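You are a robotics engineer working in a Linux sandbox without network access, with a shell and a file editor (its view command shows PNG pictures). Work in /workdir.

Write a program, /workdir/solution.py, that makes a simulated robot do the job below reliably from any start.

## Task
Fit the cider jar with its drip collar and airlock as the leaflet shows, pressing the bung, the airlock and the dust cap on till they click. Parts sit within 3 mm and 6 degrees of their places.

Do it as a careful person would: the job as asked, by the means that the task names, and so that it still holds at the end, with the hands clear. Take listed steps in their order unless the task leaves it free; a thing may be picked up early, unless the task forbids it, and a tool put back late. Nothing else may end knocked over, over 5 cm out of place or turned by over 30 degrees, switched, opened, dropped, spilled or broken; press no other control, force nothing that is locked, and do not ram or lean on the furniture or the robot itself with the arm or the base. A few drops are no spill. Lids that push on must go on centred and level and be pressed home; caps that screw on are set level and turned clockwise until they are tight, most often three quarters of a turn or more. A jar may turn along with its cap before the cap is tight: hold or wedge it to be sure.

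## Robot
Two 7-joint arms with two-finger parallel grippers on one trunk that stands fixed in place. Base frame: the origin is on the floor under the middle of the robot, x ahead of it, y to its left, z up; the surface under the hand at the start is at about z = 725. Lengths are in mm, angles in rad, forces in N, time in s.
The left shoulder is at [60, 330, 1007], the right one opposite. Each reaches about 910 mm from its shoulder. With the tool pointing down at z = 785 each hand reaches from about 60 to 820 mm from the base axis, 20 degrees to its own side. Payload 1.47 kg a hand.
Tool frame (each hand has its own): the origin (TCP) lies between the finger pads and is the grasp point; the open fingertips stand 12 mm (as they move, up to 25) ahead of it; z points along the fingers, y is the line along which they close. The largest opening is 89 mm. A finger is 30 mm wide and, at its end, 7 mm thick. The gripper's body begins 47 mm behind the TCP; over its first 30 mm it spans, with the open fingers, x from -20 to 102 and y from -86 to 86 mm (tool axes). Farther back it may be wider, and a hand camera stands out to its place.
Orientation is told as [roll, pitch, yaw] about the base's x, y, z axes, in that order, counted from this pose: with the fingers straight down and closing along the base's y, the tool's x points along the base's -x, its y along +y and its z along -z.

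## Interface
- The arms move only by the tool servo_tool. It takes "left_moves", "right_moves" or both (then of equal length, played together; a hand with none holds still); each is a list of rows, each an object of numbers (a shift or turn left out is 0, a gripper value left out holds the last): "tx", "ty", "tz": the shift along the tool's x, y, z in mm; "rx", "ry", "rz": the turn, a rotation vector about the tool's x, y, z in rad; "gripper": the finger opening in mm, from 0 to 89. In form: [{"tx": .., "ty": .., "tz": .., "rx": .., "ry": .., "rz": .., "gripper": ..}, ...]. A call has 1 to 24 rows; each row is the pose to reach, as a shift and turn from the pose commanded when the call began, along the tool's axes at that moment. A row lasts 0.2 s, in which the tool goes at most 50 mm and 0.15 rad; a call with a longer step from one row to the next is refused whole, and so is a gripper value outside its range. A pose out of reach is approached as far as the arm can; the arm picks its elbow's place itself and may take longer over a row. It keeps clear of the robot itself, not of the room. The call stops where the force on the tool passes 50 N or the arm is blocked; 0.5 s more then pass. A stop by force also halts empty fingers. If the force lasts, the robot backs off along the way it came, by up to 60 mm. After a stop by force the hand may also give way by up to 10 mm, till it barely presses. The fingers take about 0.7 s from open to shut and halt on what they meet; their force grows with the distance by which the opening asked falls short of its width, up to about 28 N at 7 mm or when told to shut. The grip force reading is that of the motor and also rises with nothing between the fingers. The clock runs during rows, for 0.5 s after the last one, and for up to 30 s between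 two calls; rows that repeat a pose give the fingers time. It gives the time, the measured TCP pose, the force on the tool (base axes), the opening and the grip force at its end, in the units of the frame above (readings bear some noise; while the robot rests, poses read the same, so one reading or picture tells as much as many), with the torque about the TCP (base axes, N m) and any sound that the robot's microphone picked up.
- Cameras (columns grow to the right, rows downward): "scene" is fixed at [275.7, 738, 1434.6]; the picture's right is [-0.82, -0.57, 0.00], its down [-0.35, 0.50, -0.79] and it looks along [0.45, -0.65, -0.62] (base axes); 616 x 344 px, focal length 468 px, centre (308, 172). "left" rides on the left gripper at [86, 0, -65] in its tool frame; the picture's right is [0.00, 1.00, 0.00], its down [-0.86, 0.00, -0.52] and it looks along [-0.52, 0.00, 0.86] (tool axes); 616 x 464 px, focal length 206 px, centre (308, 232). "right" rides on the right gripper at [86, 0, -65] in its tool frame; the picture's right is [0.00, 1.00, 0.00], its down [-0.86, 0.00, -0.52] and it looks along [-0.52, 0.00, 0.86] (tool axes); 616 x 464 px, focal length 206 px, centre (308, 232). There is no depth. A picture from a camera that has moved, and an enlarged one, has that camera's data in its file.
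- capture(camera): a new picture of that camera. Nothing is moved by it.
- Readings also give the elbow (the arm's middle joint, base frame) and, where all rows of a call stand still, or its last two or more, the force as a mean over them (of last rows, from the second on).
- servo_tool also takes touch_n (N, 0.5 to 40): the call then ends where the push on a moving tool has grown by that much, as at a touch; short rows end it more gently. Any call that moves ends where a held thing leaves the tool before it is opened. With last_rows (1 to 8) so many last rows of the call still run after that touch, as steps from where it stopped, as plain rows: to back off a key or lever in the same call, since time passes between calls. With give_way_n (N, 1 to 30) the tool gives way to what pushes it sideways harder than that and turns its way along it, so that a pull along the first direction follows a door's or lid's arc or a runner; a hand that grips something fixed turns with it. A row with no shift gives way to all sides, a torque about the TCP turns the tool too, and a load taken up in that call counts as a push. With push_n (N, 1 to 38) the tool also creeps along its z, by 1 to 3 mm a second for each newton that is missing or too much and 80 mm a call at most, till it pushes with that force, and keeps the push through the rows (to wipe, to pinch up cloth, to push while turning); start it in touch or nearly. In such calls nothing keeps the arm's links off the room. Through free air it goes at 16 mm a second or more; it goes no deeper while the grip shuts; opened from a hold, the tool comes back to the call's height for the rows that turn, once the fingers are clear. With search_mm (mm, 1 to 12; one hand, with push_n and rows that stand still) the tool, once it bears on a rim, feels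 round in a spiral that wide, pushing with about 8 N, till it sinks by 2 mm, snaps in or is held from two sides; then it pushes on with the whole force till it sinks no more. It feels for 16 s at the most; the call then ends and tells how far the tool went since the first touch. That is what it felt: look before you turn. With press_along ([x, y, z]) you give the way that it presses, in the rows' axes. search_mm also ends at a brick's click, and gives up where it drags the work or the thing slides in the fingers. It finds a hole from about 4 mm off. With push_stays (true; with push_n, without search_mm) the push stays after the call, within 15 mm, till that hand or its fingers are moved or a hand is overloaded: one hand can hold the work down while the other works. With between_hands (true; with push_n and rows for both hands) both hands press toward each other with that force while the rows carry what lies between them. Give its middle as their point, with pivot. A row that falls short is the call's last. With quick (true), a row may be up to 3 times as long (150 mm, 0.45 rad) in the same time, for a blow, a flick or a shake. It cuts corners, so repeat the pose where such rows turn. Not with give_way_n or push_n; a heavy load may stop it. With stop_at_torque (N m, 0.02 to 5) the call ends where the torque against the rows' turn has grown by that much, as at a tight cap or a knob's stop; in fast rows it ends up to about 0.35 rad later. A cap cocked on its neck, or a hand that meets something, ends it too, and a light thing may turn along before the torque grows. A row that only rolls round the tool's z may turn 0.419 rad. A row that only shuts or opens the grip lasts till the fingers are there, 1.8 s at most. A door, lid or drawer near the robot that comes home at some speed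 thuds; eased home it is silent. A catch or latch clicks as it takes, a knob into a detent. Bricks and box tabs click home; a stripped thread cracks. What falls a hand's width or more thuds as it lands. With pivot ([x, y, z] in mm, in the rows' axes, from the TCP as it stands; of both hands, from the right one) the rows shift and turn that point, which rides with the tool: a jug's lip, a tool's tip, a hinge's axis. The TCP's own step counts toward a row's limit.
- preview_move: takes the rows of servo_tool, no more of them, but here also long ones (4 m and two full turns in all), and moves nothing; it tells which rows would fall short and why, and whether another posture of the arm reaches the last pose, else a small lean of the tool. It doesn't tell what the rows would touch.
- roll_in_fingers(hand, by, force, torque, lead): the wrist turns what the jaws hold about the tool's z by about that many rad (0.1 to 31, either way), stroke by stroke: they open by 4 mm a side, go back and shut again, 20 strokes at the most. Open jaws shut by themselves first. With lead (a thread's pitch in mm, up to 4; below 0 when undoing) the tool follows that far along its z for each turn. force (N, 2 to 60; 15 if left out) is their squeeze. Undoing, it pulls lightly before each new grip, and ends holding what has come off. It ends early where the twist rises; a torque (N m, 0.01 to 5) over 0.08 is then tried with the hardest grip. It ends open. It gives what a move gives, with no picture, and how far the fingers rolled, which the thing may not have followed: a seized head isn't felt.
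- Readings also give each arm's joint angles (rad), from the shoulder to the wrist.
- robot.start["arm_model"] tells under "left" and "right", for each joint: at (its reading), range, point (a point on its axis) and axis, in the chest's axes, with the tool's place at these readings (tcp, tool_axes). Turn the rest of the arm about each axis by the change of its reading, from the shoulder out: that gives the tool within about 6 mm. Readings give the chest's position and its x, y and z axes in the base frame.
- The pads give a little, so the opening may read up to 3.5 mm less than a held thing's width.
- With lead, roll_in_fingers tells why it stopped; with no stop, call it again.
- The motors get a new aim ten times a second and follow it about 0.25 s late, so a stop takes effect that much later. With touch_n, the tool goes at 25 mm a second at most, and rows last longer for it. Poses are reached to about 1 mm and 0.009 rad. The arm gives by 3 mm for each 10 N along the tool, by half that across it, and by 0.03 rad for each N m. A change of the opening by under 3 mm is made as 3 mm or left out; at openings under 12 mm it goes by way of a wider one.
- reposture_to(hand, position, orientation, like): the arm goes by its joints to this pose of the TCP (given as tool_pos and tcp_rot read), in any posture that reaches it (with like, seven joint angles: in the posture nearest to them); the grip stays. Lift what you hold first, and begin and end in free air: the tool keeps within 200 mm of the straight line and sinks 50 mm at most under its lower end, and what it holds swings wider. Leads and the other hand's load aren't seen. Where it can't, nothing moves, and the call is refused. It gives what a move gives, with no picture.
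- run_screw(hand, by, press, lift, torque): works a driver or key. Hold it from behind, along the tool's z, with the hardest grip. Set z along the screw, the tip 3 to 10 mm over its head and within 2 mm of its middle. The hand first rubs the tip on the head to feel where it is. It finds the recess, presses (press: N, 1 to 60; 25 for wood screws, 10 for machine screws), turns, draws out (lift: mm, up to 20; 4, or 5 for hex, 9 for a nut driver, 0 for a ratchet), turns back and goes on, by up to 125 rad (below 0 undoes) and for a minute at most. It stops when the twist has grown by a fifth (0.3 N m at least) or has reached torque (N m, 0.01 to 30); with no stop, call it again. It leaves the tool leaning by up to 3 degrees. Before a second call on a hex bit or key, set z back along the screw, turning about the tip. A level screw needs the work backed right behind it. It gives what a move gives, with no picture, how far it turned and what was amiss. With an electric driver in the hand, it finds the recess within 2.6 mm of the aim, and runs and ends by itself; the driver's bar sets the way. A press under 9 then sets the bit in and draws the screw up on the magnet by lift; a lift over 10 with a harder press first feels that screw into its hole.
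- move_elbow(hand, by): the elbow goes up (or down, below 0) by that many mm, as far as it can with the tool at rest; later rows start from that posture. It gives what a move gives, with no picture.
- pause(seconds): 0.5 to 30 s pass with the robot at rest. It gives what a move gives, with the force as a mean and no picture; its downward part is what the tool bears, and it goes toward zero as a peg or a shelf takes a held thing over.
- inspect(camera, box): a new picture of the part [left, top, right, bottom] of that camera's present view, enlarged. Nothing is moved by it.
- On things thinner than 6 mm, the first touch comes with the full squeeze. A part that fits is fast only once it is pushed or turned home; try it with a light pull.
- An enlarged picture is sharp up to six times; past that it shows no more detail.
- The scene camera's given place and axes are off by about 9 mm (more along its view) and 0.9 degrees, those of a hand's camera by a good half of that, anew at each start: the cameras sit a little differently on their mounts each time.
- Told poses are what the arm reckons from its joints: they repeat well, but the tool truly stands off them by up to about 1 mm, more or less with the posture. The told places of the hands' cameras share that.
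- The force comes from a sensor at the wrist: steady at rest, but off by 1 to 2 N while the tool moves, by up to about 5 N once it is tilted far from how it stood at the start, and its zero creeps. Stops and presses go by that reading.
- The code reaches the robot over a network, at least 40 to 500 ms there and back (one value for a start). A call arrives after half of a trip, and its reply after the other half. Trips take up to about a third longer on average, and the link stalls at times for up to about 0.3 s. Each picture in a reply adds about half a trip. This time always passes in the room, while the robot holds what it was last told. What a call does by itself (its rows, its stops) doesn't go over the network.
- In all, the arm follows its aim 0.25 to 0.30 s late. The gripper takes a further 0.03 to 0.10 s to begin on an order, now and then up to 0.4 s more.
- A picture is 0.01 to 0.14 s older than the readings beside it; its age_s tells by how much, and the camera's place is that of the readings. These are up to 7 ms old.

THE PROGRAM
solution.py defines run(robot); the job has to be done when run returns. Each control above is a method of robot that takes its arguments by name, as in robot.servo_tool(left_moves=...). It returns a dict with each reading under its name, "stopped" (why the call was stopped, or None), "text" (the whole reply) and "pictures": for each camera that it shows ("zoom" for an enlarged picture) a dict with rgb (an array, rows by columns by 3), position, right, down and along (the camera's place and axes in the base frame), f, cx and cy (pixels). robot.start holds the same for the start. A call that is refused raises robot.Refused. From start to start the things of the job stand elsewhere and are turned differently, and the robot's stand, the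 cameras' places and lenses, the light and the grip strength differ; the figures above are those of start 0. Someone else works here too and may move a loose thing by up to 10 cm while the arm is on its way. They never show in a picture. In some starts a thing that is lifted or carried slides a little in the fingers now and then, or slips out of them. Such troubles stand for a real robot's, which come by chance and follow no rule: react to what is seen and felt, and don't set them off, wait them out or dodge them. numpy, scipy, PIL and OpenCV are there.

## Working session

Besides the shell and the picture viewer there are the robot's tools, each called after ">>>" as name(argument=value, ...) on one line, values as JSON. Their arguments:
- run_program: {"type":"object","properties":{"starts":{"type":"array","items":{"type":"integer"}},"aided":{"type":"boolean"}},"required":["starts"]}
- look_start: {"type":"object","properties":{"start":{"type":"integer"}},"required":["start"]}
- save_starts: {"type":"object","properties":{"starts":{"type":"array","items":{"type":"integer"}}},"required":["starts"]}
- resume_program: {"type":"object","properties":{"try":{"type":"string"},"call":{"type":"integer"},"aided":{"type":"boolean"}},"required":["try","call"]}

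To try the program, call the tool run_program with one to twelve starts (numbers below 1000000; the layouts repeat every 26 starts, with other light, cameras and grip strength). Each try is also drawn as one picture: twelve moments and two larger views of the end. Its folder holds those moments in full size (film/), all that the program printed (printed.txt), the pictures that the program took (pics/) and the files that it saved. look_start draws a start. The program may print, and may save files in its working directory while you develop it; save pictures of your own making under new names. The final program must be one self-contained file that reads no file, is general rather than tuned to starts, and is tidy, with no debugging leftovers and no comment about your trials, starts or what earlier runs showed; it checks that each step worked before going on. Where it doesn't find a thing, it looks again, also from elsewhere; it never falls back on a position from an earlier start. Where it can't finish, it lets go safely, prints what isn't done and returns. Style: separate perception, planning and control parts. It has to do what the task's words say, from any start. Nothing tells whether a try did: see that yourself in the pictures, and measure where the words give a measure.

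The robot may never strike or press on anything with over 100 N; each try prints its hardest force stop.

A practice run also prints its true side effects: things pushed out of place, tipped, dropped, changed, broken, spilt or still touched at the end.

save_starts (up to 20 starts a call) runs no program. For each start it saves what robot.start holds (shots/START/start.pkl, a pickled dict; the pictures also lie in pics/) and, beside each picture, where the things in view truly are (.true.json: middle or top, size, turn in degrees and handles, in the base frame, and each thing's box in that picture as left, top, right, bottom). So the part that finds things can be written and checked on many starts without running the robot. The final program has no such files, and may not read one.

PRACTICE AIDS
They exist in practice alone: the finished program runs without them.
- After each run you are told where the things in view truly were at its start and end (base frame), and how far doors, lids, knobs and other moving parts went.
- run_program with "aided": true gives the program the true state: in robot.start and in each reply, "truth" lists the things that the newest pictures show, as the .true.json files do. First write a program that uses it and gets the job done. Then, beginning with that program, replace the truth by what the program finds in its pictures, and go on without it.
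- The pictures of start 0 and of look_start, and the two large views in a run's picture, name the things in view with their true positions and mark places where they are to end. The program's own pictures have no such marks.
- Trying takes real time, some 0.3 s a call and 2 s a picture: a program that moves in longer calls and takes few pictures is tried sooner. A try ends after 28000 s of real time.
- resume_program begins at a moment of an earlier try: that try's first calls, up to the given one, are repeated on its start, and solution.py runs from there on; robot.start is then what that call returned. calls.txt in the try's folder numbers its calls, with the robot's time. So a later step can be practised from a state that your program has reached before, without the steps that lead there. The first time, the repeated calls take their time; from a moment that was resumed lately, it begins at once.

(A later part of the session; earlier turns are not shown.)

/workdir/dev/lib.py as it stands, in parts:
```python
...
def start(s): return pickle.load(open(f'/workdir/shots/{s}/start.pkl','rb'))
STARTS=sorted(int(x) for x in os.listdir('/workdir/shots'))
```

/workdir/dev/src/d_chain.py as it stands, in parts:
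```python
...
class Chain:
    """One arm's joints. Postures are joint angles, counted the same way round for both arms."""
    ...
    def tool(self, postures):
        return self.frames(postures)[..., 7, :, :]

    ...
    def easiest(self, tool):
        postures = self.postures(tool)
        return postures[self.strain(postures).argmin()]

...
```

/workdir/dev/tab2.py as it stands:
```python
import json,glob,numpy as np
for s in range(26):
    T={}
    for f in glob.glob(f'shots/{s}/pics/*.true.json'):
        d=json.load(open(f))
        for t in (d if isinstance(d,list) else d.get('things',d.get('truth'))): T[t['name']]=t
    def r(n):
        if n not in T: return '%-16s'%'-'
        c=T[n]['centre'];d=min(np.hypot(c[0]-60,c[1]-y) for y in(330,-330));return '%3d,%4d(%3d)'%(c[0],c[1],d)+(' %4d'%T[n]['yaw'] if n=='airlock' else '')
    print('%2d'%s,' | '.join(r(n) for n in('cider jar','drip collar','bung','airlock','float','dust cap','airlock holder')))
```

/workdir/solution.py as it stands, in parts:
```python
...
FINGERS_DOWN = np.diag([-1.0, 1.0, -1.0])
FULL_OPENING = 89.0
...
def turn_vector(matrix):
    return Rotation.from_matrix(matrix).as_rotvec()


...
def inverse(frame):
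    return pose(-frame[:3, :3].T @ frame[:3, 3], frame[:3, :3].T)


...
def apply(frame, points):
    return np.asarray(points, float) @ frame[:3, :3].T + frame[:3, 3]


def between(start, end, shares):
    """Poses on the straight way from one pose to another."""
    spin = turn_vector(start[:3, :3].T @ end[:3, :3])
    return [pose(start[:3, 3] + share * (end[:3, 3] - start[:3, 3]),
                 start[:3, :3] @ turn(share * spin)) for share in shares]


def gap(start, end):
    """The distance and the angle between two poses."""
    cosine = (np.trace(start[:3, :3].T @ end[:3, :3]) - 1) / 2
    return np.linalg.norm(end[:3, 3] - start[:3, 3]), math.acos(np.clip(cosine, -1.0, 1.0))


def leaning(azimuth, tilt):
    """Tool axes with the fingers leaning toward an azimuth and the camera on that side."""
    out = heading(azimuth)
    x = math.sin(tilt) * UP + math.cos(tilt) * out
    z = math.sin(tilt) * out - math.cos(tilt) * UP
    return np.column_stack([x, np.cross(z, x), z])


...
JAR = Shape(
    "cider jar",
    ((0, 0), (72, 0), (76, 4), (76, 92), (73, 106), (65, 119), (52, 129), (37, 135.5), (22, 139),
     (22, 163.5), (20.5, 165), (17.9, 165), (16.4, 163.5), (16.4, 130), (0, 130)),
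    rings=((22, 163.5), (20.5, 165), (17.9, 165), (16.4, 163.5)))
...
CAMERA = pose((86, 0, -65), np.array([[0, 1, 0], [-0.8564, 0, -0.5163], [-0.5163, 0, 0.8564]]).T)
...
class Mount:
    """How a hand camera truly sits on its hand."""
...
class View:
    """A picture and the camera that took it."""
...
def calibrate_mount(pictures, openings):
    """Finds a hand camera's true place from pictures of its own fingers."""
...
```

```bash
cd /workdir; cat dev/src/d_chain.py; cat dev/hcls.py; cat dev/lib.py; cat dev/rec.py; cat dev/load.py
```

```text
# ======================================================================================
# Planning: arm kinematics
# ======================================================================================

LINKS = np.array([(0, 0, 0), (0, 0, 0), (0, 0, 0), (52.5, 0, 293), (-77.5, 0, 342.5), (0, 0, 0),
                  (-76, 0, 97)])
FLANGE = pose((0, 0, 150), np.diag([-1.0, -1.0, 1.0]))
ARM_SPHERES = ((2, (0, 0, 90), 62), (2, (0, 0, 180), 62), (3, (0, 0, 0), 77), (3, (-77, 0, 90), 62),
               (4, (0, 0, -170), 60), (4, (0, 0, -110), 64), (4, (0, 0, -55), 66),
               (4, (0, 0, 0), 64), (5, (-38, 0, 0), 57), (5, (-76, 0, 0), 57),
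               (5, (-76, 0, 40), 52), (5, (-76, 0, 80), 49))     # link, centre, radius with margin


def dot(a, b):
    return np.einsum("...i,...i", a, b)


class Chain:
    """One arm's joints. Postures are joint angles, counted the same way round for both arms."""

    def __init__(self, model, chest):
        self.shoulder = np.array(chest) + model["point"][0]
        self.low, self.high = np.array(model["range"]).T
        self.signs = np.where(np.arange(7) % 2, 1.0, np.sign(model["axis"][0][2]))
        self.outward = math.copysign(1.0, self.shoulder[1])

    def frames(self, postures):
        """The frames of the seven links and of the tool."""
        postures = np.asarray(postures, float)
        frame, frames = pose(self.shoulder), []
        for joint, offset in enumerate(LINKS):
            a, b = (2, 0) if joint % 2 else (0, 1)
            link = np.broadcast_to(pose(offset), postures.shape[:-1] + (4, 4)).copy()
            link[..., a, a] = link[..., b, b] = np.cos(postures[..., joint])
            link[..., b, a] = np.sin(postures[..., joint])
            link[..., a, b] = -link[..., b, a]
            frame = frame @ link
            frames.append(frame)
        return np.stack(frames + [frame @ FLANGE], axis=-3)

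    def tool(self, postures):
        return self.frames(postures)[..., 7, :, :]

    def spheres(self, postures):
        """Centres and radii of spheres that cover the arm."""
        links, centres, radii = (np.array(column) for column in zip(*ARM_SPHERES))
        frames = self.frames(postures)[..., links, :3, :]
        return dot(frames[..., :3], centres[:, None]) + frames[..., 3], radii

    def postures(self, tools, samples=72):
        """Postures that reach some tool poses, a pair for each angle of the last joint, or NaN."""
        flange = (np.asarray(tools) @ inverse(FLANGE))[..., None, :3, :]
        q7 = np.tile(np.linspace(self.low[6], self.high[6], samples), 2)
        cosine, sine = np.cos(q7)[:, None], np.sin(q7)[:, None]
        x6 = cosine * flange[..., 0] - sine * flange[..., 1]
        y6 = sine * flange[..., 0] + cosine * flange[..., 1]
        z6 = flange[..., 2]
        span = flange[..., 3] - LINKS[6, 0] * x6 - LINKS[6, 2] * z6 - self.shoulder
        along, length = unit(span), np.linalg.norm(span, axis=-1)
        upper, fore = np.linalg.norm(LINKS[3:5], axis=1)
        upper_lean, fore_lean = np.arctan2(LINKS[3:5, 0], LINKS[3:5, 2])
        with np.errstate(invalid="ignore", divide="ignore"):
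            bend = np.arccos((length ** 2 - upper ** 2 - fore ** 2) / (2 * upper * fore))
            off = fore_lean - np.arctan2(upper * np.sin(bend), fore + upper * np.cos(bend))
            across = unit(along - dot(along, y6)[..., None] * y6)
            swing = np.repeat((1, -1), samples) * np.arccos(np.cos(off) / dot(along, across))
        z4 = np.cos(swing)[..., None] * across + np.sin(swing)[..., None] * np.cross(y6, across)
        x4 = (along - np.cos(off)[..., None] * z4) / np.sin(off)[..., None]
        y4 = np.cross(z4, x4)
        q4 = bend + upper_lean - fore_lean
        x3 = np.cos(q4)[..., None] * x4 + np.sin(q4)[..., None] * z4
        z3 = np.cross(x3, y4)
        side = np.where(x3[..., 2] > 0, -1, 1)
        return np.stack([np.arctan2(side * z3[..., 1], side * z3[..., 0]),
                         side * np.arccos(np.clip(z3[..., 2], -1, 1)),
                         np.arctan2(side * y4[..., 2], -side * x3[..., 2]), q4,
                         np.arctan2(-dot(y6, x4), dot(y6, y4)),
                         np.arctan2(dot(z6, np.cross(y6, z4)), dot(z6, z4)),
                         np.broadcast_to(q7, q4.shape)], axis=-1)

    def strain(self, postures):
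        """How awkward postures are: elbow out, wrist twisted, near a limit or at full stretch."""
        q1, q2, q3, q4, q5, q6, q7 = np.moveaxis(postures, -1, 0)
        room = np.minimum(postures - self.low, self.high - postures)
        cost = (1.5 * (np.sin(q2) * np.sin(q3)) ** 2 + 0.1 * q3 ** 2 + 0.12 * q5 ** 2
                + 0.03 * q7 ** 2 + 4 * np.maximum(1.2 - q4, 0) ** 2
                + 10 * (np.maximum(0.35 - room, 0) ** 2).sum(-1))
        usable = (room > 0.08).all(-1) & (q4 > 0.62) & (q6 < 2.2) & (np.abs(q1) < 2.2)
        return np.where(usable, cost, np.inf)

    def easiest(self, tool):
        postures = self.postures(tool)
        return postures[self.strain(postures).argmin()]

    def follow(self, posture, target, steps=8):
        """The posture after a straight move of the tool with the least joint motion, or None."""
        posture = np.array(posture)
        for goal in between(self.tool(posture), target, [*np.arange(1, steps) / steps, 1, 1, 1]):
            frames = self.frames(posture)
            tool = frames[7]
            axes = frames[np.arange(7), :3, 2 - np.arange(7) % 2]
            jacobian = np.hstack([np.cross(axes, tool[:3, 3] - frames[:7, :3, 3]) / 1000, axes]).T
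            error = np.concatenate([(goal[:3, 3] - tool[:3, 3]) / 1000,
                                    turn_vector(goal[:3, :3] @ tool[:3, :3].T)])
            posture += jacobian.T @ np.linalg.solve(jacobian @ jacobian.T + 1e-5 * np.eye(6), error)
        reached = gap(self.tool(posture), target)[0] < 0.5 and np.isfinite(self.strain(posture))
        return posture if reached else None

SHOULDER={'left':np.array([60,330,1007.]),'right':np.array([60,-330,1007.])}
class H:
    def __init__(s,robot,side): s.r=robot;s.side=side;s.last=robot.start;s.mount=Mount(CAMERA)
    def g(s,k): return s.last[s.side+'_'+k]
    @property
    def pose(s): return pose(s.g('tool_pos'),Rotation.from_euler('xyz',s.g('tcp_rot')).as_matrix()@FINGERS_DOWN)
    def servo(s,rows,tag='',**kw):
        s.last=s.r.servo_tool(**{s.side+'_moves':rows},**kw)
        extra={k:v for k,v in s.last.items() if not k.startswith(('left_','right_','chest')) and 'allow' not in k and k not in('text','truth','pictures','time_s') and v}
        if tag or extra: print(s.side[0],tag,s.g('tool_pos'),'F',s.g('contact_force'),'w',s.g('gripper_width'),s.g('grip_force'),str(extra)[:110] if extra else '')
        return s.last
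    def go(s,T,step=40,tag='',w=None,still=2,**kw):
        while True:
            D=inverse(s.pose)@T;d,a=gap(s.pose,T);n=int(max(1,math.ceil(d/step),math.ceil(a/.13)))
            x=np.r_[D[:3,3],turn_vector(D[:3,:3])]
            rows=[dict(zip(('tx','ty','tz','rx','ry','rz'),map(float,x*min(k,n)/n))) for k in range(1,n+1+still)]
            if w is not None: rows[0]['gripper']=w
            r=s.servo(rows[:24],tag,**kw)
            if n<=24 or r['stopped']: return r
    def grip(s,w): return s.servo([{'gripper':w}],'grip %g'%w)
    def zoom(s,P,size):
        v=View(dict(position=(s.pose@CAMERA)[:3,3],**dict(zip(('right','down','along'),(s.pose@CAMERA)[:3,:3].T)),f=206.3,cx=308,cy=232,rgb=np.zeros((464,616,3))),s.mount)
        u=v.project(P);h=min(max(size/2*v.scale(P),30),231);u=np.clip(u,(h*1.33,h),(616-h*1.33,464-h))
        return s.r.inspect(camera=s.side,box=[int(u[0]-h*1.32),int(u[1]-h),int(u[0]+h*1.32),int(u[1]+h)])['pictures']['zoom']
    def look(s,P,size): return View(s.zoom(P,size),s.mount,s.g('gripper_width')+.1)
    def calib(s):
        P=[];W=[]
        for w in (70,25):
            s.servo([{'gripper':w}]);P.append(s.zoom(apply(s.pose,(0,0,5)),max(65,w+15)));W.append(s.g('gripper_width')+.1)
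        s.mount,q=calibrate_mount(P,W);e=inverse(CAMERA)@s.mount.frame;print('mount',e[:3,3],np.degrees(turn_vector(e[:3,:3])),q)
N=[0]
def draw(v,bodies,others=()):
    im=v.rgb[:,:,::-1].copy()
    for u in v.project(visible_edges(v,bodies,others).points): cv2.circle(im,tuple(np.round(u).astype(int)),1,(0,255,0),-1)
    N[0]+=1;cv2.imwrite('fit%02d.png'%N[0],im)
X,Y=np.eye(3)[:2]
import json,glob,pickle,sys,os
for f in sorted(glob.glob('/workdir/dev/src/*.py')): exec(compile(open(f).read(),f,'exec'))
sys.path.insert(0,'/workdir/dev');from mont import mont
np.set_printoptions(precision=2,suppress=True,linewidth=170)
def things(s):
    T={}
    for f in glob.glob(f'/workdir/shots/{s}/pics/*.true.json'):
        for t in json.load(open(f))['things']: T[t['name']]=t
    return T
def bodies(T):
    B={}
    for sh in (JAR,)+PARTS:
        if sh.name not in T: continue
        t=T[sh.name];c=np.array(t['centre'],float)
        if sh is AIRLOCK: a=-heading(np.radians(t['yaw']));c[2]=743.5;B[sh]=Body(sh,c-42.5*a,a)
        else: B[sh]=upright(sh,(c[0],c[1],725))
    return B
def start(s): return pickle.load(open(f'/workdir/shots/{s}/start.pkl','rb'))
STARTS=sorted(int(x) for x in os.listdir('/workdir/shots'))


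# ---------------------------------------------------------------- dev recorder
import pickle as _pickle
np.set_printoptions(precision=2, suppress=True, linewidth=170)
_LOG = []
class _Rec:
    def __init__(self, robot):
        self._r = robot; self.Refused = robot.Refused; self.start = robot.start
        _LOG.append(('start', {}, robot.start))
    def __getattr__(self, name):
        f = getattr(self._r, name)
        def call(**kw):
            r = f(**kw); _LOG.append((name, kw, r)); return r
        return call
_run = run
def run(robot):
    try: _run(_Rec(robot))
    finally:
        for _, _, r in _LOG:
            r['pictures'] = {k: {**p, 'rgb': None} for k, p in r.get('pictures', {}).items()}
        _pickle.dump(_LOG, open('calls.pkl', 'wb'))
import pickle,glob,cv2,json,numpy as np
def load(run):
    d=glob.glob(f'/workdir/runs/{run}_*')[0];L=pickle.load(open(d+'/calls.pkl','rb'))
    fs=[f for f in sorted(glob.glob(d+'/pics/*.png')) if not f.split('/')[-1].startswith('000')];k=0;pics=[];state=dict(L[0][2])
    for i,(n,kw,r) in enumerate(L):
        if 'left_tool_pos' in r: state=r
        if i==0: continue
        for c,p in r['pictures'].items():
            p['file']=fs[k];k+=1;p['cam']=kw.get('camera');p['state']=state;p['call']=i;p['truth']=r.get('truth');pics.append(p)
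    assert k==len(fs),(k,len(fs))
    return L,pics
def rgb(p):
    if p['rgb'] is None: p['rgb']=cv2.imread(p['file'])[:,:,::-1].copy()
    return p
```

```bash
cd /workdir; cat dev/exp4.py; echo ------; cat dev/exp5.py; echo -----; python3 dev/tab2.py
```

```text
def mk(t,r): return Mount(CAMERA@pose(t,turn(np.radians(r))))
def truth(robot,*n):
    r=robot.capture(camera='scene');print('   truth',[(t['name'],t['centre'],t['tilt']) for t in r['truth'] if t['name'] in n+('cider jar',)]);return {t['name']:t for t in r['truth']}
def run(robot):
    L,R=H(robot,'left'),H(robot,'right');T={t['name']:t for t in robot.start['truth']}
    def rest(h): h.last=robot.reposture_to(hand=h.side,position=[430,SHOULDER[h.side][1]*1.1,1050],orientation=Rotation.from_matrix(leaning(0,.3)@FINGERS_DOWN).as_euler('xyz').tolist(),like=[0,-.5,0,2.3,0,1,0])
    for h in (L,R): rest(h);h.servo([{}]*2);h.calib()
    jar=upright(JAR,(*T['cider jar']['centre'][:2],725));stack=[jar]
    for shape,h,tilt,tipz,depth in [(COLLAR,L,0,2,30),(COLLAR,L,0,2,30),(BUNG,L,0,20,25),(AIRLOCK,R,0,0,35),(FLOAT,R,0.45,28,0),(CAP,R,0.45,2,20)]:
        print('=====',shape.name)
        t=T[shape.name];b=upright(shape,(*t['centre'][:2],725));w=2*shape.radius;az=bearing(b.foot-SHOULDER[h.side])
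        if shape is AIRLOCK:
            a=-heading(np.radians(t['yaw']));b=Body(shape,b.foot+18.5*UP-42.5*a,a)
            gp=lambda b: pose(b.at(60)+UP*(fingertip(w)-14),leaning(bearing(b.axis),0))
        else:
            A=leaning(az,tilt);s,c=math.sin(tilt),math.cos(tilt)
            gp=lambda b: pose(b.at(tipz)-A@[-15*min(1,tilt*3),0,fingertip(w)]+UP*(15*s*(1-min(1,tilt*3))),A)
        G=gp(b);top=G.copy();top[2,3]=960
        h.go(top,w=w+16);h.go(raised(G,70));print(h.g('joint angles'))
        v=h.look(b.centre,max(w,shape.height)+35)
        (b,),f=fit_bodies([v],[b],[slide(X,6),slide(Y,6),slide(UP,3)]+([swing(UP,.1)] if shape is AIRLOCK else []));draw(v,[b]);print('fit',b.centre,f.support)
        G=h.pose@inverse(v.tool)@gp(b);h.go(G,step=20,tag='down');held=b.moved(inverse(gp(b)))
        h.grip(w-9);h.go(raised(G,60),step=20,tag='lift')
        if h.g('gripper_width')<w-6: T.update(truth(robot));h.go(top);continue
        def inhand(held,v):
            P=v.tool;b=held.moved(P)
            (b,),f=fit_bodies([v],[b],[slide(P[:3,0],5),slide(P[:3,2],5),slide(P[:3,1],.9),swing(P[:3,1],.16),swing(np.cross(P[:3,1],P[:3,:3]@held.axis),.03)]);n=b.moved(inverse(P))
            print('inhand',n.foot-held.foot,np.degrees(np.cross(held.axis,n.axis)),round(f.support,2),f.count);return n
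        v=h.look(apply(h.pose,held.centre),max(w,shape.height)+35);held=inhand(held,v);draw(v,[held.moved(v.tool)]);h.go(top)
        az=bearing(jar.foot-SHOULDER[h.side]);A=leaning(az,np.pi/2 if shape is AIRLOCK else tilt)
        def pp(foot):
            a=A@held.axis;B=turn(np.cross(a,UP))@A;return pose(foot-B@held.foot,B)
        tgt=stack[-1] if shape is not CAP else stack[-2]
        if shape is BUNG: tgt=stack[0]
        up=h.pose;up[2,3]=max(960,pp(tgt.top+25*UP)[2,3]);h.go(up)
        if shape is AIRLOCK: h.go(pose(pp(tgt.top+45*UP-90*heading(az))[:3,3],leaning(az,0.3)))
        if h.g('gripper_width')<w-5: return
        off=0
        for hh,back in ((20,0 if shape is AIRLOCK else 50),(10,0),(4,0)):
            G=shifted(pp(tgt.top+hh*UP-back*heading(az)),off);h.go(raised(G,5));h.go(G,step=5);h.go(G,tag='above')
            v=h.look(tgt.top+(35 if shape is AIRLOCK else 5)*UP,130 if shape is AIRLOCK else 90);P=v.tool;off=h.pose[:3,3]-P[:3,3]
            held=inhand(held,v if not back else h.look(apply(h.pose,held.centre),max(w,shape.height)+35))
            grp=[tgt]+(stack[:2] if shape is AIRLOCK else [])
            g,f=fit_bodies([v],grp,[slide(X,4),slide(Y,4),slide(UP,2.)],[held.moved(P)]);print('target',g[0].top,f.support,f.count,'foot',held.moved(P).foot)
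            draw(v,g+[held.moved(P)])
            if hh==20 or f.support>.7: tgt=g[0]
            if shape is COLLAR: stack[0]=tgt
        G=shifted(pp(tgt.top+4*UP),off);h.go(G,step=5);h.go(G);z0=G[2,3]-4
        h.go(raised(G,-4-(25 if shape is FLOAT else depth)),step=3,touch_n=3,tag='touch');print('depth',z0-h.pose[2,3])
        if shape not in(FLOAT,COLLAR):
            for F in (8,12,16,20,24,28,32,38):
                r=h.servo([{}]*4,'push',push_n=F,press_along=(-h.pose[2,:3]).tolist());print('depth',round(z0-h.pose[2,3],1),h.g('wrist_torque'))
                if r.get('heard'): break
        nb=upright(shape,(*tgt.top[:2],tgt.top[2]-(z0-h.pose[2,3])))
        h.grip(w+14);h.go(raised(h.pose,50),step=20);truth(robot,shape.name)
        v=h.look(nb.top,100);draw(v,[nb],stack);stack.append(nb)
        h.go(raised(h.pose,30));rest(h)
------
TILT=1.3
def run(robot):
    h=H(robot,'right');h.servo([{}]*2);az=bearing(np.array([476,131,0])-SHOULDER['right'])
    def wrench():
        F=np.array(h.g('mean force'))-F0;T=np.array(h.g('wrist_torque'))-T0
        return F,T+np.cross(h.pose[:3,3]-(474.8,132.3,892),F)/1000,T+np.cross(h.pose[:3,3]-(474.8,132.3,960),F)/1000
    def step(d,w=(0,0,0),say=True):
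        A=h.pose[:3,:3];row=dict(zip(('tx','ty','tz','rx','ry','rz'),map(float,np.r_[np.array(d)@A,np.array(w)@A])))
        r=h.servo([row]*3);F,M,C=wrench()
        if say or r.get('heard'): print('  ',h.pose[2,3],F,M[:2],C[:2])
        return r.get('heard')
    h.grip(58);h.go(raised(h.pose,40));h.grip(0)
    c=np.array([474.0,131.5,968])+np.array([.8,.8,0])
    A=turn(heading(az)*.2)@leaning(az,TILT);k=np.array([[-14.6,s*6.6,fingertip(0)-.4] for s in(1,-1)])@A.T;k=k[k[:,2].argmin()]
    G=pose(c+UP*6-k,A);h.go(raised(G,20));h.go(G);h.go(G);h.servo([{}]*3);F0=np.array(h.g('mean force'));T0=np.array(h.g('wrist_torque'))
    h.go(raised(G,-15),step=2,touch_n=2);step((0,0,0))
    for k in range(30):
        F=wrench()[0]
        if 'pop' in (step(np.r_[.2*F[:2],-1.5]) or ''): return
        if wrench()[0][2]>30: break
-----
 0 676,  97(658) | 602, 302(542) | 474, 170(443) | 808, -71(791)  -52 | 673, -53(672) | 521, -38(545) | -               
 1 644, 212(595) | 713, 380(654) | 620, 380(562) | 845, 178(799)    3 | 543,  84(542) | 645,-163(608) | -               
 2 694, 135(663) | 828, 378(769) | 720, 359(660) | 500, 198(459)  114 | 656, 280(598) | 824, 186(777) | -               
 3 614, 154(581) | 778, 346(718) | 672, 321(612) | 782, 265(724)    4 | 840, 198(791) | 562,-135(538) | 790,  10(797)
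 4 574, 118(556) | 656, 299(596) | 716,  48(714) | 833,  52(821)  -47 | 547, -35(569) | 494,-207(451) | -               
 5 657, 174(617) | 729, 496(689) | 707, 357(647) | 798, -51(788)  -64 | 507,  54(525) | 599,  26(618) | 690,  10(706)
 6 502, 208(458) | 695, 376(636) | 644, 242(590) | 587,-245(533)   88 | 614, -56(618) | 781, -90(759) | 740,-190(694)
 7 569, -33(589) | 559, 252(505) | 845, 188(797) | 651, 157(615)  -73 | 617,-190(574) | 835, -21(834) | -               
 8 599, 141(571) | 764, 547(736) | 754, 338(694) | 663, -41(668) -175 | 669, 349(609) | 771,-133(737) | -               
 9 545,  86(542) | 635, 367(576) | 731,  44(729) | 547, -71(551)   19 | 640,-100(623) | 619,-253(564) | 740, -90(721)
10 628, 194(584) | 620, 481(580) | 678, 357(618) | 813, 190(765) -110 | 599,  20(621) | 499, -14(540) | -               
11 485, 127(470) | 652, 340(592) | 656,  85(644) | 831, -36(825) -138 | 632, -87(621) | 623,-202(577) | -               
12 534, 156(504) | 611, 311(551) | 649, 535(623) | 793, 159(752) -109 | 770, 258(713) | 622,-148(590) | 740,  10(751)
13 529, 353(469) | 705, 282(646) | 620, 167(583) | 679, 130(650)  -90 | 761,  30(762) | 524,-317(464) | 690, -90(674)
14 476, 131(461) | 481, 299(422) | 504, 443(458) | 553,-151(524) -110 | 676,  48(677) | 515, -43(537) | -               
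15 729, 155(691) | 572, 176(534) | 832, -73(813) | 585,-115(567)   83 | 544, 106(533) | 606,-242(553) | -               
16 720, 137(687) | 613, 407(558) | 860, -50(847) | 649,-139(619) -140 | 640, -14(660) | 604,-244(550) | -               
17 528,  -9(567) | 712, 320(652) | 633, 268(576) | 713,  57(707)  -68 | 838,  41(829) | 630,-219(580) | -               
18 608,  20(629) | 538, 212(492) | 609, 280(551) | 495,-191(456) -179 | 793,  -8(800) | 623,-367(564) | -               
19 601, 282(543) | 675,  50(675) | 508,  96(505) | 514,-196(473)  143 | 715,-386(657) | 619,-140(590) | -               
20 723, 385(665) | 477, 387(420) | 599, 176(560) | 449,-104(449)  -26 | 589,-118(569) | 592,-237(540) | 690, -90(674)
21 514, -17(551) | 682, 333(622) | 543, 245(490) | 470,-344(410)   32 | 737, -56(730) | 581,-170(545) | -               
22 522,  83(523) | 634, 339(574) | 603, 248(549) | 588,-172(551)    4 | 744,  15(753) | 607, -55(612) | 690, -90(674)
23 579, 165(544) | 694, 542(668) | 495, 362(436) | 615,   8(641)   35 | 588,-137(562) | 790, -92(767) | 690, -40(693)
24 540, 208(495) | 679, 424(626) | 704, 148(669) | 627,  19(646)  -51 | 642,-173(602) | 811,  -4(818) | 740, -90(721)
25 472,  65(489) | 593, 356(533) | 625, 142(595) | 656,  68(651) -118 | 795, 105(768) | 452,-231(404) | -               
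```

View /workdir/start0/pics/000_scene.png

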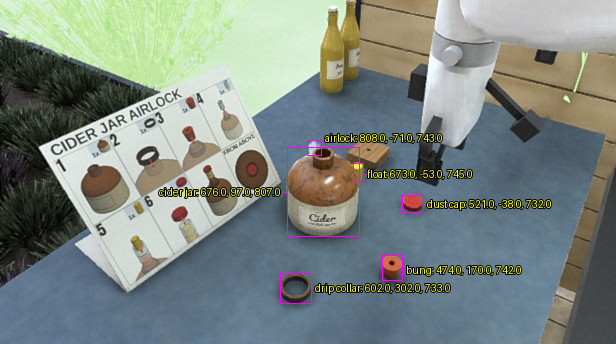

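```bash
cd /workdir; ls runs | tail -5; ls runs/011*/ ; cat runs/011*/printed.txt | cut -c1-200 | head -150; cat dev/mf.py dev/mont.py dev/show.py
```

```text
019_start14
020_start14
021_start14
022_start14
023_start14
calls.pkl
calls.txt
film
film.png
fit01.png
fit02.png
fit03.png
fit04.png
fit05.png
fit06.png
fit07.png
fit08.png
fit09.png
fit10.png
fit11.png
fit12.png
fit13.png
fit14.png
fit15.png
fit16.png
fit17.png
fit18.png
fit19.png
fit20.png
fit21.png
fit22.png
fit23.png
fit24.png
fit25.png
fit26.png
fit27.png
fit28.png
fit29.png
fit30.png
fit31.png
pics
printed.txt
solution.py
mount [ 2.21 -1.18 -8.76] [-0.    0.46 -0.47] 0.9251221892202456
mount [  3.44   0.99 -10.39] [ 0.01  0.26 -0.23] 0.8977886071898495
===== drip collar
[0.138, 0.093, -0.065, 2.41, 0.012, 0.637, -0.01]
fit [481.71 298.75 733.4 ] 0.8042840281097243
l down [481.4, 298.7, 748.7] F [0.7, -0.1, 0.1] w 73.9 0.1 
l grip 49 [481.4, 298.7, 748.8] F [0.4, -0.2, 0.2] w 57.6 27.4 
l lift [481.3, 299.5, 808.7] F [0.1, -0.5, -0.3] w 57.6 27.3 
inhand [-0.14 -0.    0.21] [-0.01  0.02  0.  ] 0.82 356
l above [430.2, 153.0, 933.2] F [0.5, -0.2, 0.0] w 57.6 27.7 
inhand [ 0.09  0.   -0.08] [ 0.01  0.07 -0.  ] 0.76 356
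target [476.04 130.77 890.76] 0.8828289568315814 269 foot [430.82 152.59 909.94]
l above [474.8, 131.1, 923.3] F [0.4, -0.1, 0.1] w 57.6 27.6 
inhand [-0.04  0.    0.01] [-0.01 -0.04  0.  ] 0.78 356
target [476.28 130.81 890.72] 0.8735451626440415 129 foot [475.31 130.89 900.18]
l above [475.9, 131.1, 917.5] F [0.2, -0.2, 0.1] w 57.6 27.5 
inhand [ 0.02 -0.01 -0.01] [ 0.04  0.06 -0.  ] 0.77 357
target [476.23 130.81 890.7 ] 0.8106942473107511 120 foot [476.51 130.93 894.06]
l touch [475.4, 131.6, 886.8] F [0.3, -0.4, 1.0] w 57.6 27.7 {'stopped': "stopped in row 13 (left hand): the force on the tool changed by as much as was asked; the command
depth 27.333645126196302
l grip 72 [475.4, 131.6, 886.8] F [0.5, -0.2, 0.4] w 71.5 0.1 
   truth [('cider jar', [476.0, 131.0, 807.0], 0), ('drip collar', [475.0, 131.0, 871.0], 0)]
===== drip collar
[0.117, 0.094, -0.047, 2.405, 0.014, 0.646, -0.009]
fit [486.65 293.6  732.52] 0.003727868709606068
l down [486.7, 293.5, 747.5] F [0.5, -0.4, 0.3] w 74.4 0.1 
l grip 49 [486.4, 293.6, 748.2] F [0.2, -0.1, 2.2] w 48.8 0.1 
l lift [485.2, 293.2, 806.9] F [0.3, -0.2, 0.1] w 48.3 0.2 
   truth [('cider jar', [476.0, 131.0, 807.0], 0)]
===== bung
[-0.052, 0.155, -0.197, 2.257, 0.047, 0.735, -0.033]
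fit [504.72 443.29 743.06] 0.8888362946613022
l down [503.6, 443.3, 769.9] F [0.3, -0.3, 0.3] w 53.6 0.0 
l grip 28.3 [503.8, 443.3, 770.3] F [0.3, -0.1, 0.5] w 33.9 15.4 
l lift [504.6, 443.1, 830.2] F [0.7, -0.3, -0.1] w 33.9 15.5 
inhand [-6.16 -0.04  5.1 ] [-0.14 -2.89 -0.  ] 0.63 140
l above [434.3, 150.3, 959.6] F [0.3, -0.4, 0.2] w 33.9 15.7 
inhand [ 0.35  1.8  -0.99] [-3.03  0.75 -0.15] 0.59 141
target [476.13 130.83 890.78] 0.8827747256040291 269 foot [430.97 150.42 911.08]
l above [478.2, 128.5, 948.9] F [0.2, 0.0, -0.1] w 36.5 28.3 
inhand [ 5.62  0.47 -4.4 ] [-0.56  1.75 -0.12] 0.78 144
target [476.16 131.   890.6 ] 0.9090373622868886 178 foot [480.35 127.84 905.19]
l above [474.9, 130.1, 937.8] F [0.1, -0.4, 0.1] w 36.5 27.7 
inhand [-0.02  0.02  0.04] [-0.07  0.07 -0.  ] 0.79 156
target [476.29 130.83 890.82] 0.8926063569678778 174 foot [475.95 130.54 894.09]
l touch [475.2, 130.2, 920.7] F [0.4, 0.1, 0.7] w 36.5 28.1 {'stopped': "stopped in row 8 (left hand): the force on the tool changed by as much as was asked; the commande
depth 13.828541471950984
l push [475.4, 130.1, 920.6] F [-2.2, 1.4, 7.7] w 36.5 28.3 
depth 13.9 [0.05, 0.15, 0.0]
l push [475.6, 130.1, 920.5] F [-4.9, 2.7, 13.1] w 36.5 28.6 
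depth 14.0 [0.07, 0.11, -0.01]
l push [475.6, 130.2, 920.4] F [-5.4, 2.0, 15.8] w 36.5 27.6 
depth 14.1 [0.08, 0.13, -0.01]
l push [476.1, 130.2, 920.3] F [-5.6, 3.3, 18.7] w 36.8 27.5 
depth 14.2 [0.15, 0.11, -0.01]
l push [476.0, 130.2, 918.9] F [-8.5, 5.1, 23.0] w 36.5 28.6 {'heard': 'snap'}
depth 15.6 [0.14, 0.07, 0.02]
l grip 51.3 [475.4, 130.5, 918.9] F [0.3, 0.3, 0.5] w 51.2 0.1 
   truth [('cider jar', [476.0, 131.0, 807.0], 0), ('bung', [476.0, 131.0, 892.0], 0)]
===== airlock
[0.304, 0.401, 0.073, 1.95, -0.033, 0.796, -0.833]
fit [ 552.52 -150.79  743.56] 0.7419551851453174
r down [559.9, -134.6, 755.5] F [0.2, 0.3, -0.1] w 53.1 0.0 
r grip 28 [560.0, -134.6, 754.6] F [0.2, 0.2, -0.1] w 36.8 27.3 
r lift [558.9, -134.5, 814.8] F [0.0, 0.3, -0.6] w 36.8 27.7 
inhand [-0.1  -0.08 -0.31] [-0.    0.17  0.09] 0.73 197
r above [469.2, 122.9, 989.5] F [0.1, 0.2, -1.4] w 36.5 27.9 
inhand [0.12 0.05 0.33] [-0.    0.24 -0.07] 0.8 164
target [474.16 131.51 909.43] 0.7609395644847451 190 foot [475.6  130.31 928.96]
r above [468.6, 124.5, 979.7] F [0.1, 0.2, -1.4] w 36.5 27.6 
inhand [-0.19  0.02 -0.15] [-0.   -0.21 -0.02] 0.8 196
target [473.83 131.26 910.06] 0.5621216833890688 250 foot [474.2  131.42 918.96]
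r above [468.0, 123.7, 974.2] F [0.2, 0.1, -1.4] w 36.5 27.4 
inhand [-0.03  0.   -0.03] [-0.   -0.04 -0.02] 0.8 196
target [474.04 131.63 909.34] 0.5406170863915215 270 foot [474.03 131.19 913.41]
r touch [468.5, 124.3, 955.9] F [1.4, 1.2, -1.6] w 36.5 27.1 {'stopped': "stopped in row 9 (right hand): the force on the tool changed by as much as was asked; the command
depth 14.326251950515257
r push [468.3, 124.0, 941.6] F [2.7, 1.9, -0.4] w 36.5 27.4 
depth 28.6 [0.23, -0.27, -0.02]
r push [468.2, 124.1, 941.1] F [-1.0, -1.9, 12.2] w 36.5 27.3 
depth 29.1 [0.05, -0.13, -0.01]
r push [468.3, 124.3, 939.8] F [-0.2, -0.5, 14.4] w 36.5 27.7 {'heard': 'snap'}
depth 30.4 [0.02, -0.07, 0.0]
r grip 51 [468.2, 124.4, 939.6] F [0.1, 0.2, -1.1] w 51.2 0.1 
   truth [('cider jar', [476.0, 131.0, 807.0], 0), ('airlock', [476.0, 131.0, 922.0], 0)]
===== float
[0.387, 0.731, 0.201, 1.515, -0.26, 0.463, 0.166]
fit [674.78  48.78 745.93] 0.915579461950552
r down [678.0, 49.8, 783.8] F [0.3, 0.4, -0.5] w 41.3 0.0 
r grip 16 [678.0, 49.8, 784.1] F [0.3, 0.5, -0.6] w 24.8 26.8 
r lift [677.1, 50.8, 843.6] F [0.3, 0.5, -0.7] w 24.8 27.1 
inhand [-0.56 -0.01  0.44] [-0.    0.14 -0.  ] 0.93 126
r above [443.1, 97.4, 1041.0] F [0.3, 0.4, -0.6] w 24.8 27.6 
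inhand [ 0.03 -0.02 -0.05] [0.06 0.01 0.03] 0.93 126
target [474.15 131.44 964.5 ] 0.8860620925603858 110 foot [440.53  95.28 982.67]
r above [476.9, 133.9, 1032.8] F [0.3, 0.3, -0.6] w 24.8 27.9 
inhand [-0.19 -0.02  0.01] [-0.01 -0.21 -0.01] 0.92 126
target [474.03 131.52 965.43] 0.7376872759499592 147 foot [473.78 131.63 974.53]
r above [477.3, 133.3, 1028.0] F [0.3, 0.3, -0.6] w 24.8 27.3 
inhand [ 0.09 -0.01 -0.02] [0.   0.06 0.  ] 0.91 126
target [474.03 131.66 966.26] 0.7324802983282633 145 foot [474.27 130.87 969.77]
r touch [477.2, 133.8, 999.5] F [0.4, 0.4, -0.4] w 24.8 27.1 
depth 25.00067364870506
r grip 39 [477.2, 133.8, 999.6] F [0.4, 0.4, -0.4] w 38.7 0.1 
   truth [('cider jar', [476.0, 131.0, 807.0], 0), ('float', [475.0, 130.0, 932.0], 0)]
===== dust cap
[0.431, 0.276, 0.103, 2.356, -0.187, 0.061, 0.143]
fit [513.75 -42.9  732.6 ] 0.8509496116465554
r down [517.5, -41.1, 756.0] F [0.3, 0.4, -0.7] w 60.0 0.1 
r grip 35 [517.4, -41.2, 756.0] F [0.2, 0.3, -0.6] w 43.5 22.1 
r lift [517.2, -41.0, 816.2] F [0.4, 0.3, -0.8] w 43.5 22.4 
inhand [-0.4   0.02  0.36] [-0.05 -0.14 -0.03] 0.79 162
r above [442.9, 97.2, 1014.4] F [0.4, 0.3, -0.7] w 43.5 22.1 
inhand [-0.04 -0.01  0.04] [-0.04 -0.01 -0.02] 0.79 162
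target [473.95 131.51 964.75] 0.8995683730507854 110 foot [439.57  94.59 983.79]
r above [476.9, 134.3, 1005.6] F [0.2, 0.3, -0.6] w 43.5 22.3 
inhand [-0.07 -0.01  0.05] [ 0.05 -0.17  0.02] 0.82 162
target [477.57 133.04 964.25] 0.41679844071750183 145 foot [474.03 131.53 974.45]
r above [477.0, 133.9, 999.7] F [0.2, 0.4, -0.6] w 43.5 22.6 
inhand [ 0.02  0.   -0.02] [-0.04  0.06 -0.02] 0.78 162
target [477.14 134.88 963.32] 0.5335764007199795 138 foot [473.9  131.82 968.64]
r touch [477.2, 134.1, 985.4] F [0.3, 0.3, 0.2] w 43.5 22.4 {'stopped': "stopped in row 8 (right hand): the force on the tool changed by as much as was asked; the command
depth 10.409316738364737
r push [477.2, 134.3, 985.1] F [-0.1, -0.8, 7.8] w 43.5 22.8 
depth 10.7 [-0.1, 0.04, 0.0]
r push [477.3, 134.0, 980.2] F [-0.5, -1.3, 6.0] w 43.5 22.7 {'heard': 'snap, pop'}
depth 15.6 [-0.09, -0.03, -0.03]
r grip 58 [477.3, 134.0, 980.1] F [0.1, 0.2, -0.4] w 57.9 0.0 
   truth [('cider jar', [476.0, 131.0, 807.0], 0), ('dust cap', [476.0, 131.0, 956.0], 0)]
import sys,cv2,glob
sys.path.insert(0,'dev');from mont import mont
d=glob.glob(f'runs/{sys.argv[1]}_*')[0];ims=[]
for i in eval(sys.argv[2]):
    f=glob.glob(f'{d}/fit{i:02d}*.png')[0] if isinstance(i,int) else glob.glob(f'{d}/pics/{i}*.png')[0]
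    im=cv2.imread(f);cv2.putText(im,f.split('/')[-1][:-4],(5,22),0,0.7,(0,255,255),2);ims.append(im)
mont(ims,int(sys.argv[3]),'dev/a.png',float(sys.argv[4]))
import sys,pickle,cv2,numpy as np
def mont(ims,cols,out,scale=1.0):
    H=max(i.shape[0] for i in ims);W=max(i.shape[1] for i in ims)
    ims=[cv2.copyMakeBorder(i,0,H-i.shape[0],0,W-i.shape[1],0) for i in ims]
    while len(ims)%cols: ims.append(ims[0]*0)
    a=np.vstack([np.hstack(ims[i:i+cols]) for i in range(0,len(ims),cols)])
    if scale!=1: a=cv2.resize(a,None,fx=scale,fy=scale,interpolation=cv2.INTER_AREA)
    cv2.imwrite(out,a)
if __name__=='__main__':
    D=pickle.load(open(sys.argv[1],'rb'))['pics']
    if len(sys.argv)<3:
        for i,p in enumerate(D): print(i,p['cam'],p['tag'],p['f'])
    else:
        idx=eval(sys.argv[2]); ims=[]
        for i in idx:
            im=np.ascontiguousarray(D[i]['rgb'][:,:,::-1]).copy(); cv2.putText(im,f"{i} {D[i]['tag']}",(5,20),0,0.6,(0,255,255),2); ims.append(im)
        mont(ims,int(sys.argv[3]),'dev/a.png',float(sys.argv[4]) if len(sys.argv)>4 else 1)
import sys,pickle,glob,numpy as np
d=glob.glob(f'/workdir/runs/{sys.argv[1]}_*')[0];L=pickle.load(open(d+'/calls.pkl','rb'))
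for i in range(int(sys.argv[2]),min(int(sys.argv[3])+1,len(L))):
    n,kw,r=L[i];s='left' if 'left_moves' in kw or kw.get('hand')=='left' else 'right'
    if s+'_tool_pos' not in r: print(i,n);continue
    print(i,n[:5],s[0],{k:v for k,v in kw.items() if k in('push_n','touch_n','search_mm')} or '',r['time_s'],r[s+'_tool_pos'],r[s+'_tcp_rot'],'F',r[s+'_contact_force'],r[s+'_wrist_torque'],r[s+'_gripper_width'],r.get('heard') or '',(r['stopped'] or '')[:60])
```

```bash
cd /workdir; cat > dev/q.py <<'E'
exec(open('/workdir/dev/lib.py').read())
for s in STARTS[:34:3]:
    S=start(s);out=[]
    for side in('left','right'):
        c=Chain(S['arm_model'][side],S['chest position']);q=np.array(S[side+'_joint angles'])*c.signs
        out.append(np.round(c.tool(q)[:3,3]-S[side+'_tool_pos'],1))
    print(s,S['chest position'],S['chest axes'][0],out,c.signs)
print([k for k in S]);print(c.low,c.high);print(S['text'][:1500])
E
python3 dev/q.py; cat shots/0/pics/000_scene.true.json | head -c 2500
```

```text
0 [-0.1, 0.0, 1007.0] [1.0, 0.0, 0.0] [array([-0. ,  0.1, -0.2]), array([ 0.1,  0.3, -0.5])] [1. 1. 1. 1. 1. 1. 1.]
3 [-0.0, -0.1, 1007.1] [1.0, 0.0004, 0.0] [array([ 0.4, -0.7,  0.5]), array([ 0.4, -0.3,  0.6])] [1. 1. 1. 1. 1. 1. 1.]
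6 [0.0, 0.1, 1007.0] [1.0, 0.0004, 0.0] [array([-0.4, -0.3, -0.1]), array([ 0.5, -0.2,  0.3])] [1. 1. 1. 1. 1. 1. 1.]
9 [0.0, 0.0, 1007.1] [1.0, 0.0, 0.0] [array([ 0.5, -0. ,  0.1]), array([ 0.1, -0.3, -0.4])] [1. 1. 1. 1. 1. 1. 1.]
12 [-0.0, 0.1, 1007.0] [1.0, 0.0004, 0.0] [array([-0.1,  0.1, -0.2]), array([ 0.1,  0.1, -0.5])] [1. 1. 1. 1. 1. 1. 1.]
15 [-0.1, -0.0, 1007.2] [1.0, 0.0004, 0.0] [array([-0.1,  0.1, -0.1]), array([-0.1,  0.4, -0.2])] [1. 1. 1. 1. 1. 1. 1.]
18 [-0.2, -0.2, 1007.0] [1.0, 0.0004, 0.0] [array([0.5, 0. , 0.3]), array([-0.4, -0.4, -0.4])] [1. 1. 1. 1. 1. 1. 1.]
21 [0.0, 0.0, 1007.1] [1.0, 0.0004, 0.0] [array([ 0.3, -0.6, -0.4]), array([-0.2, -0.1, -0.3])] [1. 1. 1. 1. 1. 1. 1.]
24 [-0.0, 0.0, 1007.0] [1.0, 0.0, 0.0] [array([-0.1, -0.5, -0.3]), array([-0.6,  0.2, -0.7])] [1. 1. 1. 1. 1. 1. 1.]
53 [0.1, 0.0, 1007.0] [1.0, 0.0, 0.0] [array([ 0.1, -0.2, -0.2]), array([ 0.1,  0.3, -0.2])] [1. 1. 1. 1. 1. 1. 1.]
134 [0.2, 0.0, 1007.1] [1.0, 0.0, 0.0] [array([ 0.2, -0. ,  0.1]), array([ 0.8, -0.4,  0. ])] [1. 1. 1. 1. 1. 1. 1.]
215 [-0.0, -0.1, 1007.0] [1.0, 0.0004, 0.0] [array([-0.1, -0.2, -0.5]), array([-0. ,  0. , -0.1])] [1. 1. 1. 1. 1. 1. 1.]
['stopped', 'text', 'time_s', 'left_tool_pos', 'left_tcp_rot', 'left_contact_force', 'left_wrist_torque', 'left_gripper_width', 'left_grip_force', 'left_joint angles', 'left_elbow', 'right_tool_pos', 'right_tcp_rot', 'right_contact_force', 'right_wrist_torque', 'right_gripper_width', 'right_grip_force', 'right_joint angles', 'right_elbow', 'chest position', 'chest axes', 'pictures', 'arm_model']
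[-3.05 -2.02 -3.05 -0.05 -3.05 -1.66 -3.05] [3.05 2.06 3.05 3.16 3.05 3.11 3.05]
time_s: 0.0
left_tool_pos: [416.0, 202.3, 1081.9]
left_tcp_rot: [0.0, 0.0, 0.0]
left_contact_force: [0.0, 0.0, 0.0]
left_wrist_torque: [0.0, 0.0, 0.0]
left_gripper_width: 88.8
left_grip_force: 0.0
left_joint angles: [0.658, -0.353, -0.257, 2.053, -0.087, 1.431, -2.712]
left_elbow: [26.1, 373.1, 1299.9]
right_tool_pos: [412.8, -209.4, 1096.9]
right_tcp_rot: [-0.002, 0.0, 0.0]
right_contact_force: [0.0, 0.0, 0.0]
right_wrist_torque: [0.0, 0.0, 0.0]
right_gripper_width: 88.8
right_grip_force: 0.1
right_joint angles: [1.391, -0.559, -0.775, 2.002, -0.38, 1.56, -2.44]
right_elbow: [73.9, -458.0, 1274.8]
chest position: [-0.0, -0.1, 1007.0]
chest axes: [[1.0, 0.0004, 0.0], [-0.0004, 1.0, 0.0], [0.0, 0.0, 1.0]]
{"time_s": 0.0, "things": [{"name": "cider jar", "centre": [676.0, 97.0, 807.0], "size": [152.0, 152.0, 165.0], "yaw": -148.0, "tilt": 0, "foot_top_z": [725.0, 890.0], "box": [287, 147, 359, 236]}, {"name": "drip collar", "centre": [602.0, 302.0, 733.0], "size": [58.0, 58.0, 16.0], "yaw": 111.0, "tilt": 0, "foot_top_z": [725.0, 741.0], "box": [280, 273, 311, 303]}, {"name": "float", "centre": [673.0, -53.0, 745.0], "size": [25.0, 25.0, 40.0], "yaw": -167.0, "tilt": 0, "foot_top_z": [725.0, 765.0], "box": [353, 163, 363, 181]}, {"name": "bung", "centre": [474.0, 170.0, 742.0], "size": [37.0, 37.0, 34.0], "yaw": 153.0, "tilt": 0, "foot_top_z": [725.0, 759.0], "box": [382, 255, 402, 280]}, {"name": "airlock", "centre": [808.0, -71.0, 743.0], "size": [37.0, 37.0, 85.0], "yaw": -52.0, "tilt": 90, "foot_top_z": [725.0, 762.0], "box": [307, 140, 321, 155]}, {"name": "dust cap", "centre": [521.0, -38.0, 732.0], "size": [44.0, 44.0, 14.0], "yaw": 164.0, "tilt": 0, "foot_top_z": [725.0, 739.0], "box":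 [402, 195, 423, 212]}]}
```

```bash
cd /workdir; cat > dev/src/f_hand.py <<'E'
# ======================================================================================
# Control: one arm with its gripper and camera
# ======================================================================================

class Setback(Exception):
    """A step did not go as planned."""


class Hand:
    """Carries out moves and takes pictures; raises Setback where a move is cut short."""

    def __init__(self, robot, side):
        self.robot, self.side = robot, side
        self.chain = Chain(robot.start["arm_model"][side], robot.start["chest position"])
        self.mount = Mount(CAMERA)
        self.reply = robot.start
        self.sounds = ""

    def reading(self, name):
        return np.array(self.reply[f"{self.side}_{name}"], float)

    @property
    def pose(self):
        axes = Rotation.from_euler("xyz", self.reading("tcp_rot")).as_matrix() @ FINGERS_DOWN
        return pose(self.reading("tool_pos"), axes)

    @property
    def posture(self):
        return self.reading("joint angles") * self.chain.signs

    @property
    def opening(self):
        return float(self.reading("gripper_width"))

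    def _call(self, control, **arguments):
        """Runs a control of the robot; tells whether it ended at a touch that was asked for."""
        try:
            self.reply = control(**arguments)
        except self.robot.Refused as refusal:
            raise Setback(f"a move was refused: {refusal}") from refusal
        self.sounds += self.reply.get("heard") or ""
        reason = self.reply["stopped"]
        if reason and "as much as was asked" not in reason:
            raise Setback(reason)
        return bool(reason)

    def _servo(self, rows, **options):
        return self._call(self.robot.servo_tool, **{f"{self.side}_moves": rows}, **options)

    @staticmethod
    def _row(shift, spin=(0.0, 0.0, 0.0)):
        return dict(zip(("tx", "ty", "tz", "rx", "ry", "rz"), map(float, (*shift, *spin))))

    def move(self, target, stride=25.0, touch=None):
        """Goes straight to a pose, `stride` mm to a row; tells whether a touch ended the move."""
        distance, angle = gap(self.pose, target)
        count = max(1, math.ceil(distance / stride), math.ceil(angle / 0.1))
        if count > 22:
            middle, = between(self.pose, target, [0.5])
            return self.move(middle, stride, touch) or self.move(target, stride, touch)
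        change = inverse(self.pose) @ target
        shares = [*np.arange(1, count) / count, 1, 1, 1]
        rows = [self._row(share * change[:3, 3], share * turn_vector(change[:3, :3]))
                for share in shares]
        return self._servo(rows, **({"touch_n": touch} if touch else {}))

    def nudge(self, shift):
        """Shifts the pose last asked for, in base axes; gives the mean force at the end."""
        self._servo([self._row(np.asarray(shift, float) @ self.pose[:3, :3])] * 3)
        return self.reading("mean force")

    def travel(self, postures):
        for posture in postures:
            tool = self.chain.tool(posture)
            angles = Rotation.from_matrix(tool[:3, :3] @ FINGERS_DOWN).as_euler("xyz")
            self._call(self.robot.reposture_to, hand=self.side, position=tool[:3, 3].tolist(),
                       orientation=angles.tolist(), like=(posture * self.chain.signs).tolist())

    def grip(self, opening):
        self._servo([{"gripper": float(np.clip(opening, 0, FULL_OPENING))}])

    def view(self):
        return self._view(self.robot.capture(camera=self.side)["pictures"][self.side])

    def close_view(self, point, size):
        """An enlarged view of about `size` mm round a point."""
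        return self._view(self._enlarged(point, size))

    def _view(self, picture):
        return View(picture, self.mount, self.opening + 0.1)

    def _enlarged(self, point, size):
        whole = self.robot.start["pictures"][self.side]
        frame = np.array(whole["rgb"].shape[1::-1])
        local = apply(inverse(self.pose @ self.mount.frame), point)
        scale = whole["f"] / max(local[2], 1.0)
        half = frame / frame[1] * np.clip(size * scale / 2, frame[1] / 14, frame[1] / 2 - 1)
        centre = np.clip(local[:2] * scale + (whole["cx"], whole["cy"]), half, frame - half)
        box = [int(edge) for edge in (*(centre - half), *(centre + half))]
        return self.robot.inspect(camera=self.side, box=box)["pictures"]["zoom"]

    def calibrate(self):
        """Finds where the camera truly sits; tells whether the pictures bore that out."""
        pictures, openings = [], []
        for opening in (25, 70):
            self.grip(opening)
            pictures.append(self._enlarged(apply(self.pose, (0, 0, 5)), max(65, opening + 15)))
            openings.append(self.opening + 0.1)
        self.mount, support = calibrate_mount(pictures, openings)
        return support > 0.75

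E
cat > dev/exp6.py <<'E'
SPOTS=((430,340,1080,.54),(780,330,1070,.6),(760,80,1070,.6))
def run(robot):
    import pickle
    H=[Hand(robot,s) for s in('left','right')];T={t['name']:t for t in robot.start['truth']};out=[]
    def to(h,q,n=1):
        t=h.reply['time_s'];q0=h.posture
        for k in range(1,n+1): h.travel([q0+(q-q0)*k/n])
        print(h.side,'dq',np.abs(q-q0).max().round(2),'n',n,'t',round(h.reply['time_s']-t,1),'err',np.abs(h.posture-q).max().round(3),np.round(gap(h.pose,h.chain.tool(q)),3))
    def spot(h,k):
        x,y,z,t=SPOTS[k];return h.chain.easiest(pose((x,y*h.chain.outward,z),leaning(0,t)))
    for h in H: to(h,spot(h,0))
    for h in H:
        print(h.calibrate());e=inverse(CAMERA)@h.mount.frame;print('mount',e[:3,3],np.degrees(turn_vector(e[:3,:3])))
        for k in range(3):
            if k: to(h,spot(h,k),k*2-1)
            v=h.view();out.append(dict(kind='wide',side=h.side,k=k,v={a:b for a,b in v.__dict__.items() if a!='rgb'}))
            for n,t in T.items():
                c=np.array(t['centre'],float)
                d=[np.hypot(c[0]-x-40,c[1]-y*s) for s in(1,-1) for x,y,_,_ in SPOTS]
                if np.argmin(d)==k+3*(h.side=='right'):
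                    if n==JAR.name: c[2]=880
                    z=h.close_view(c,130);out.append(dict(kind=n,side=h.side,k=k,v={a:b for a,b in z.__dict__.items() if a!='rgb'}))
        to(h,spot(h,0))
    pickle.dump(out,open('views.pkl','wb'))
E
cat dev/src/*.py dev/exp6.py dev/rec.py > solution.py
```

```text
(no output)
```

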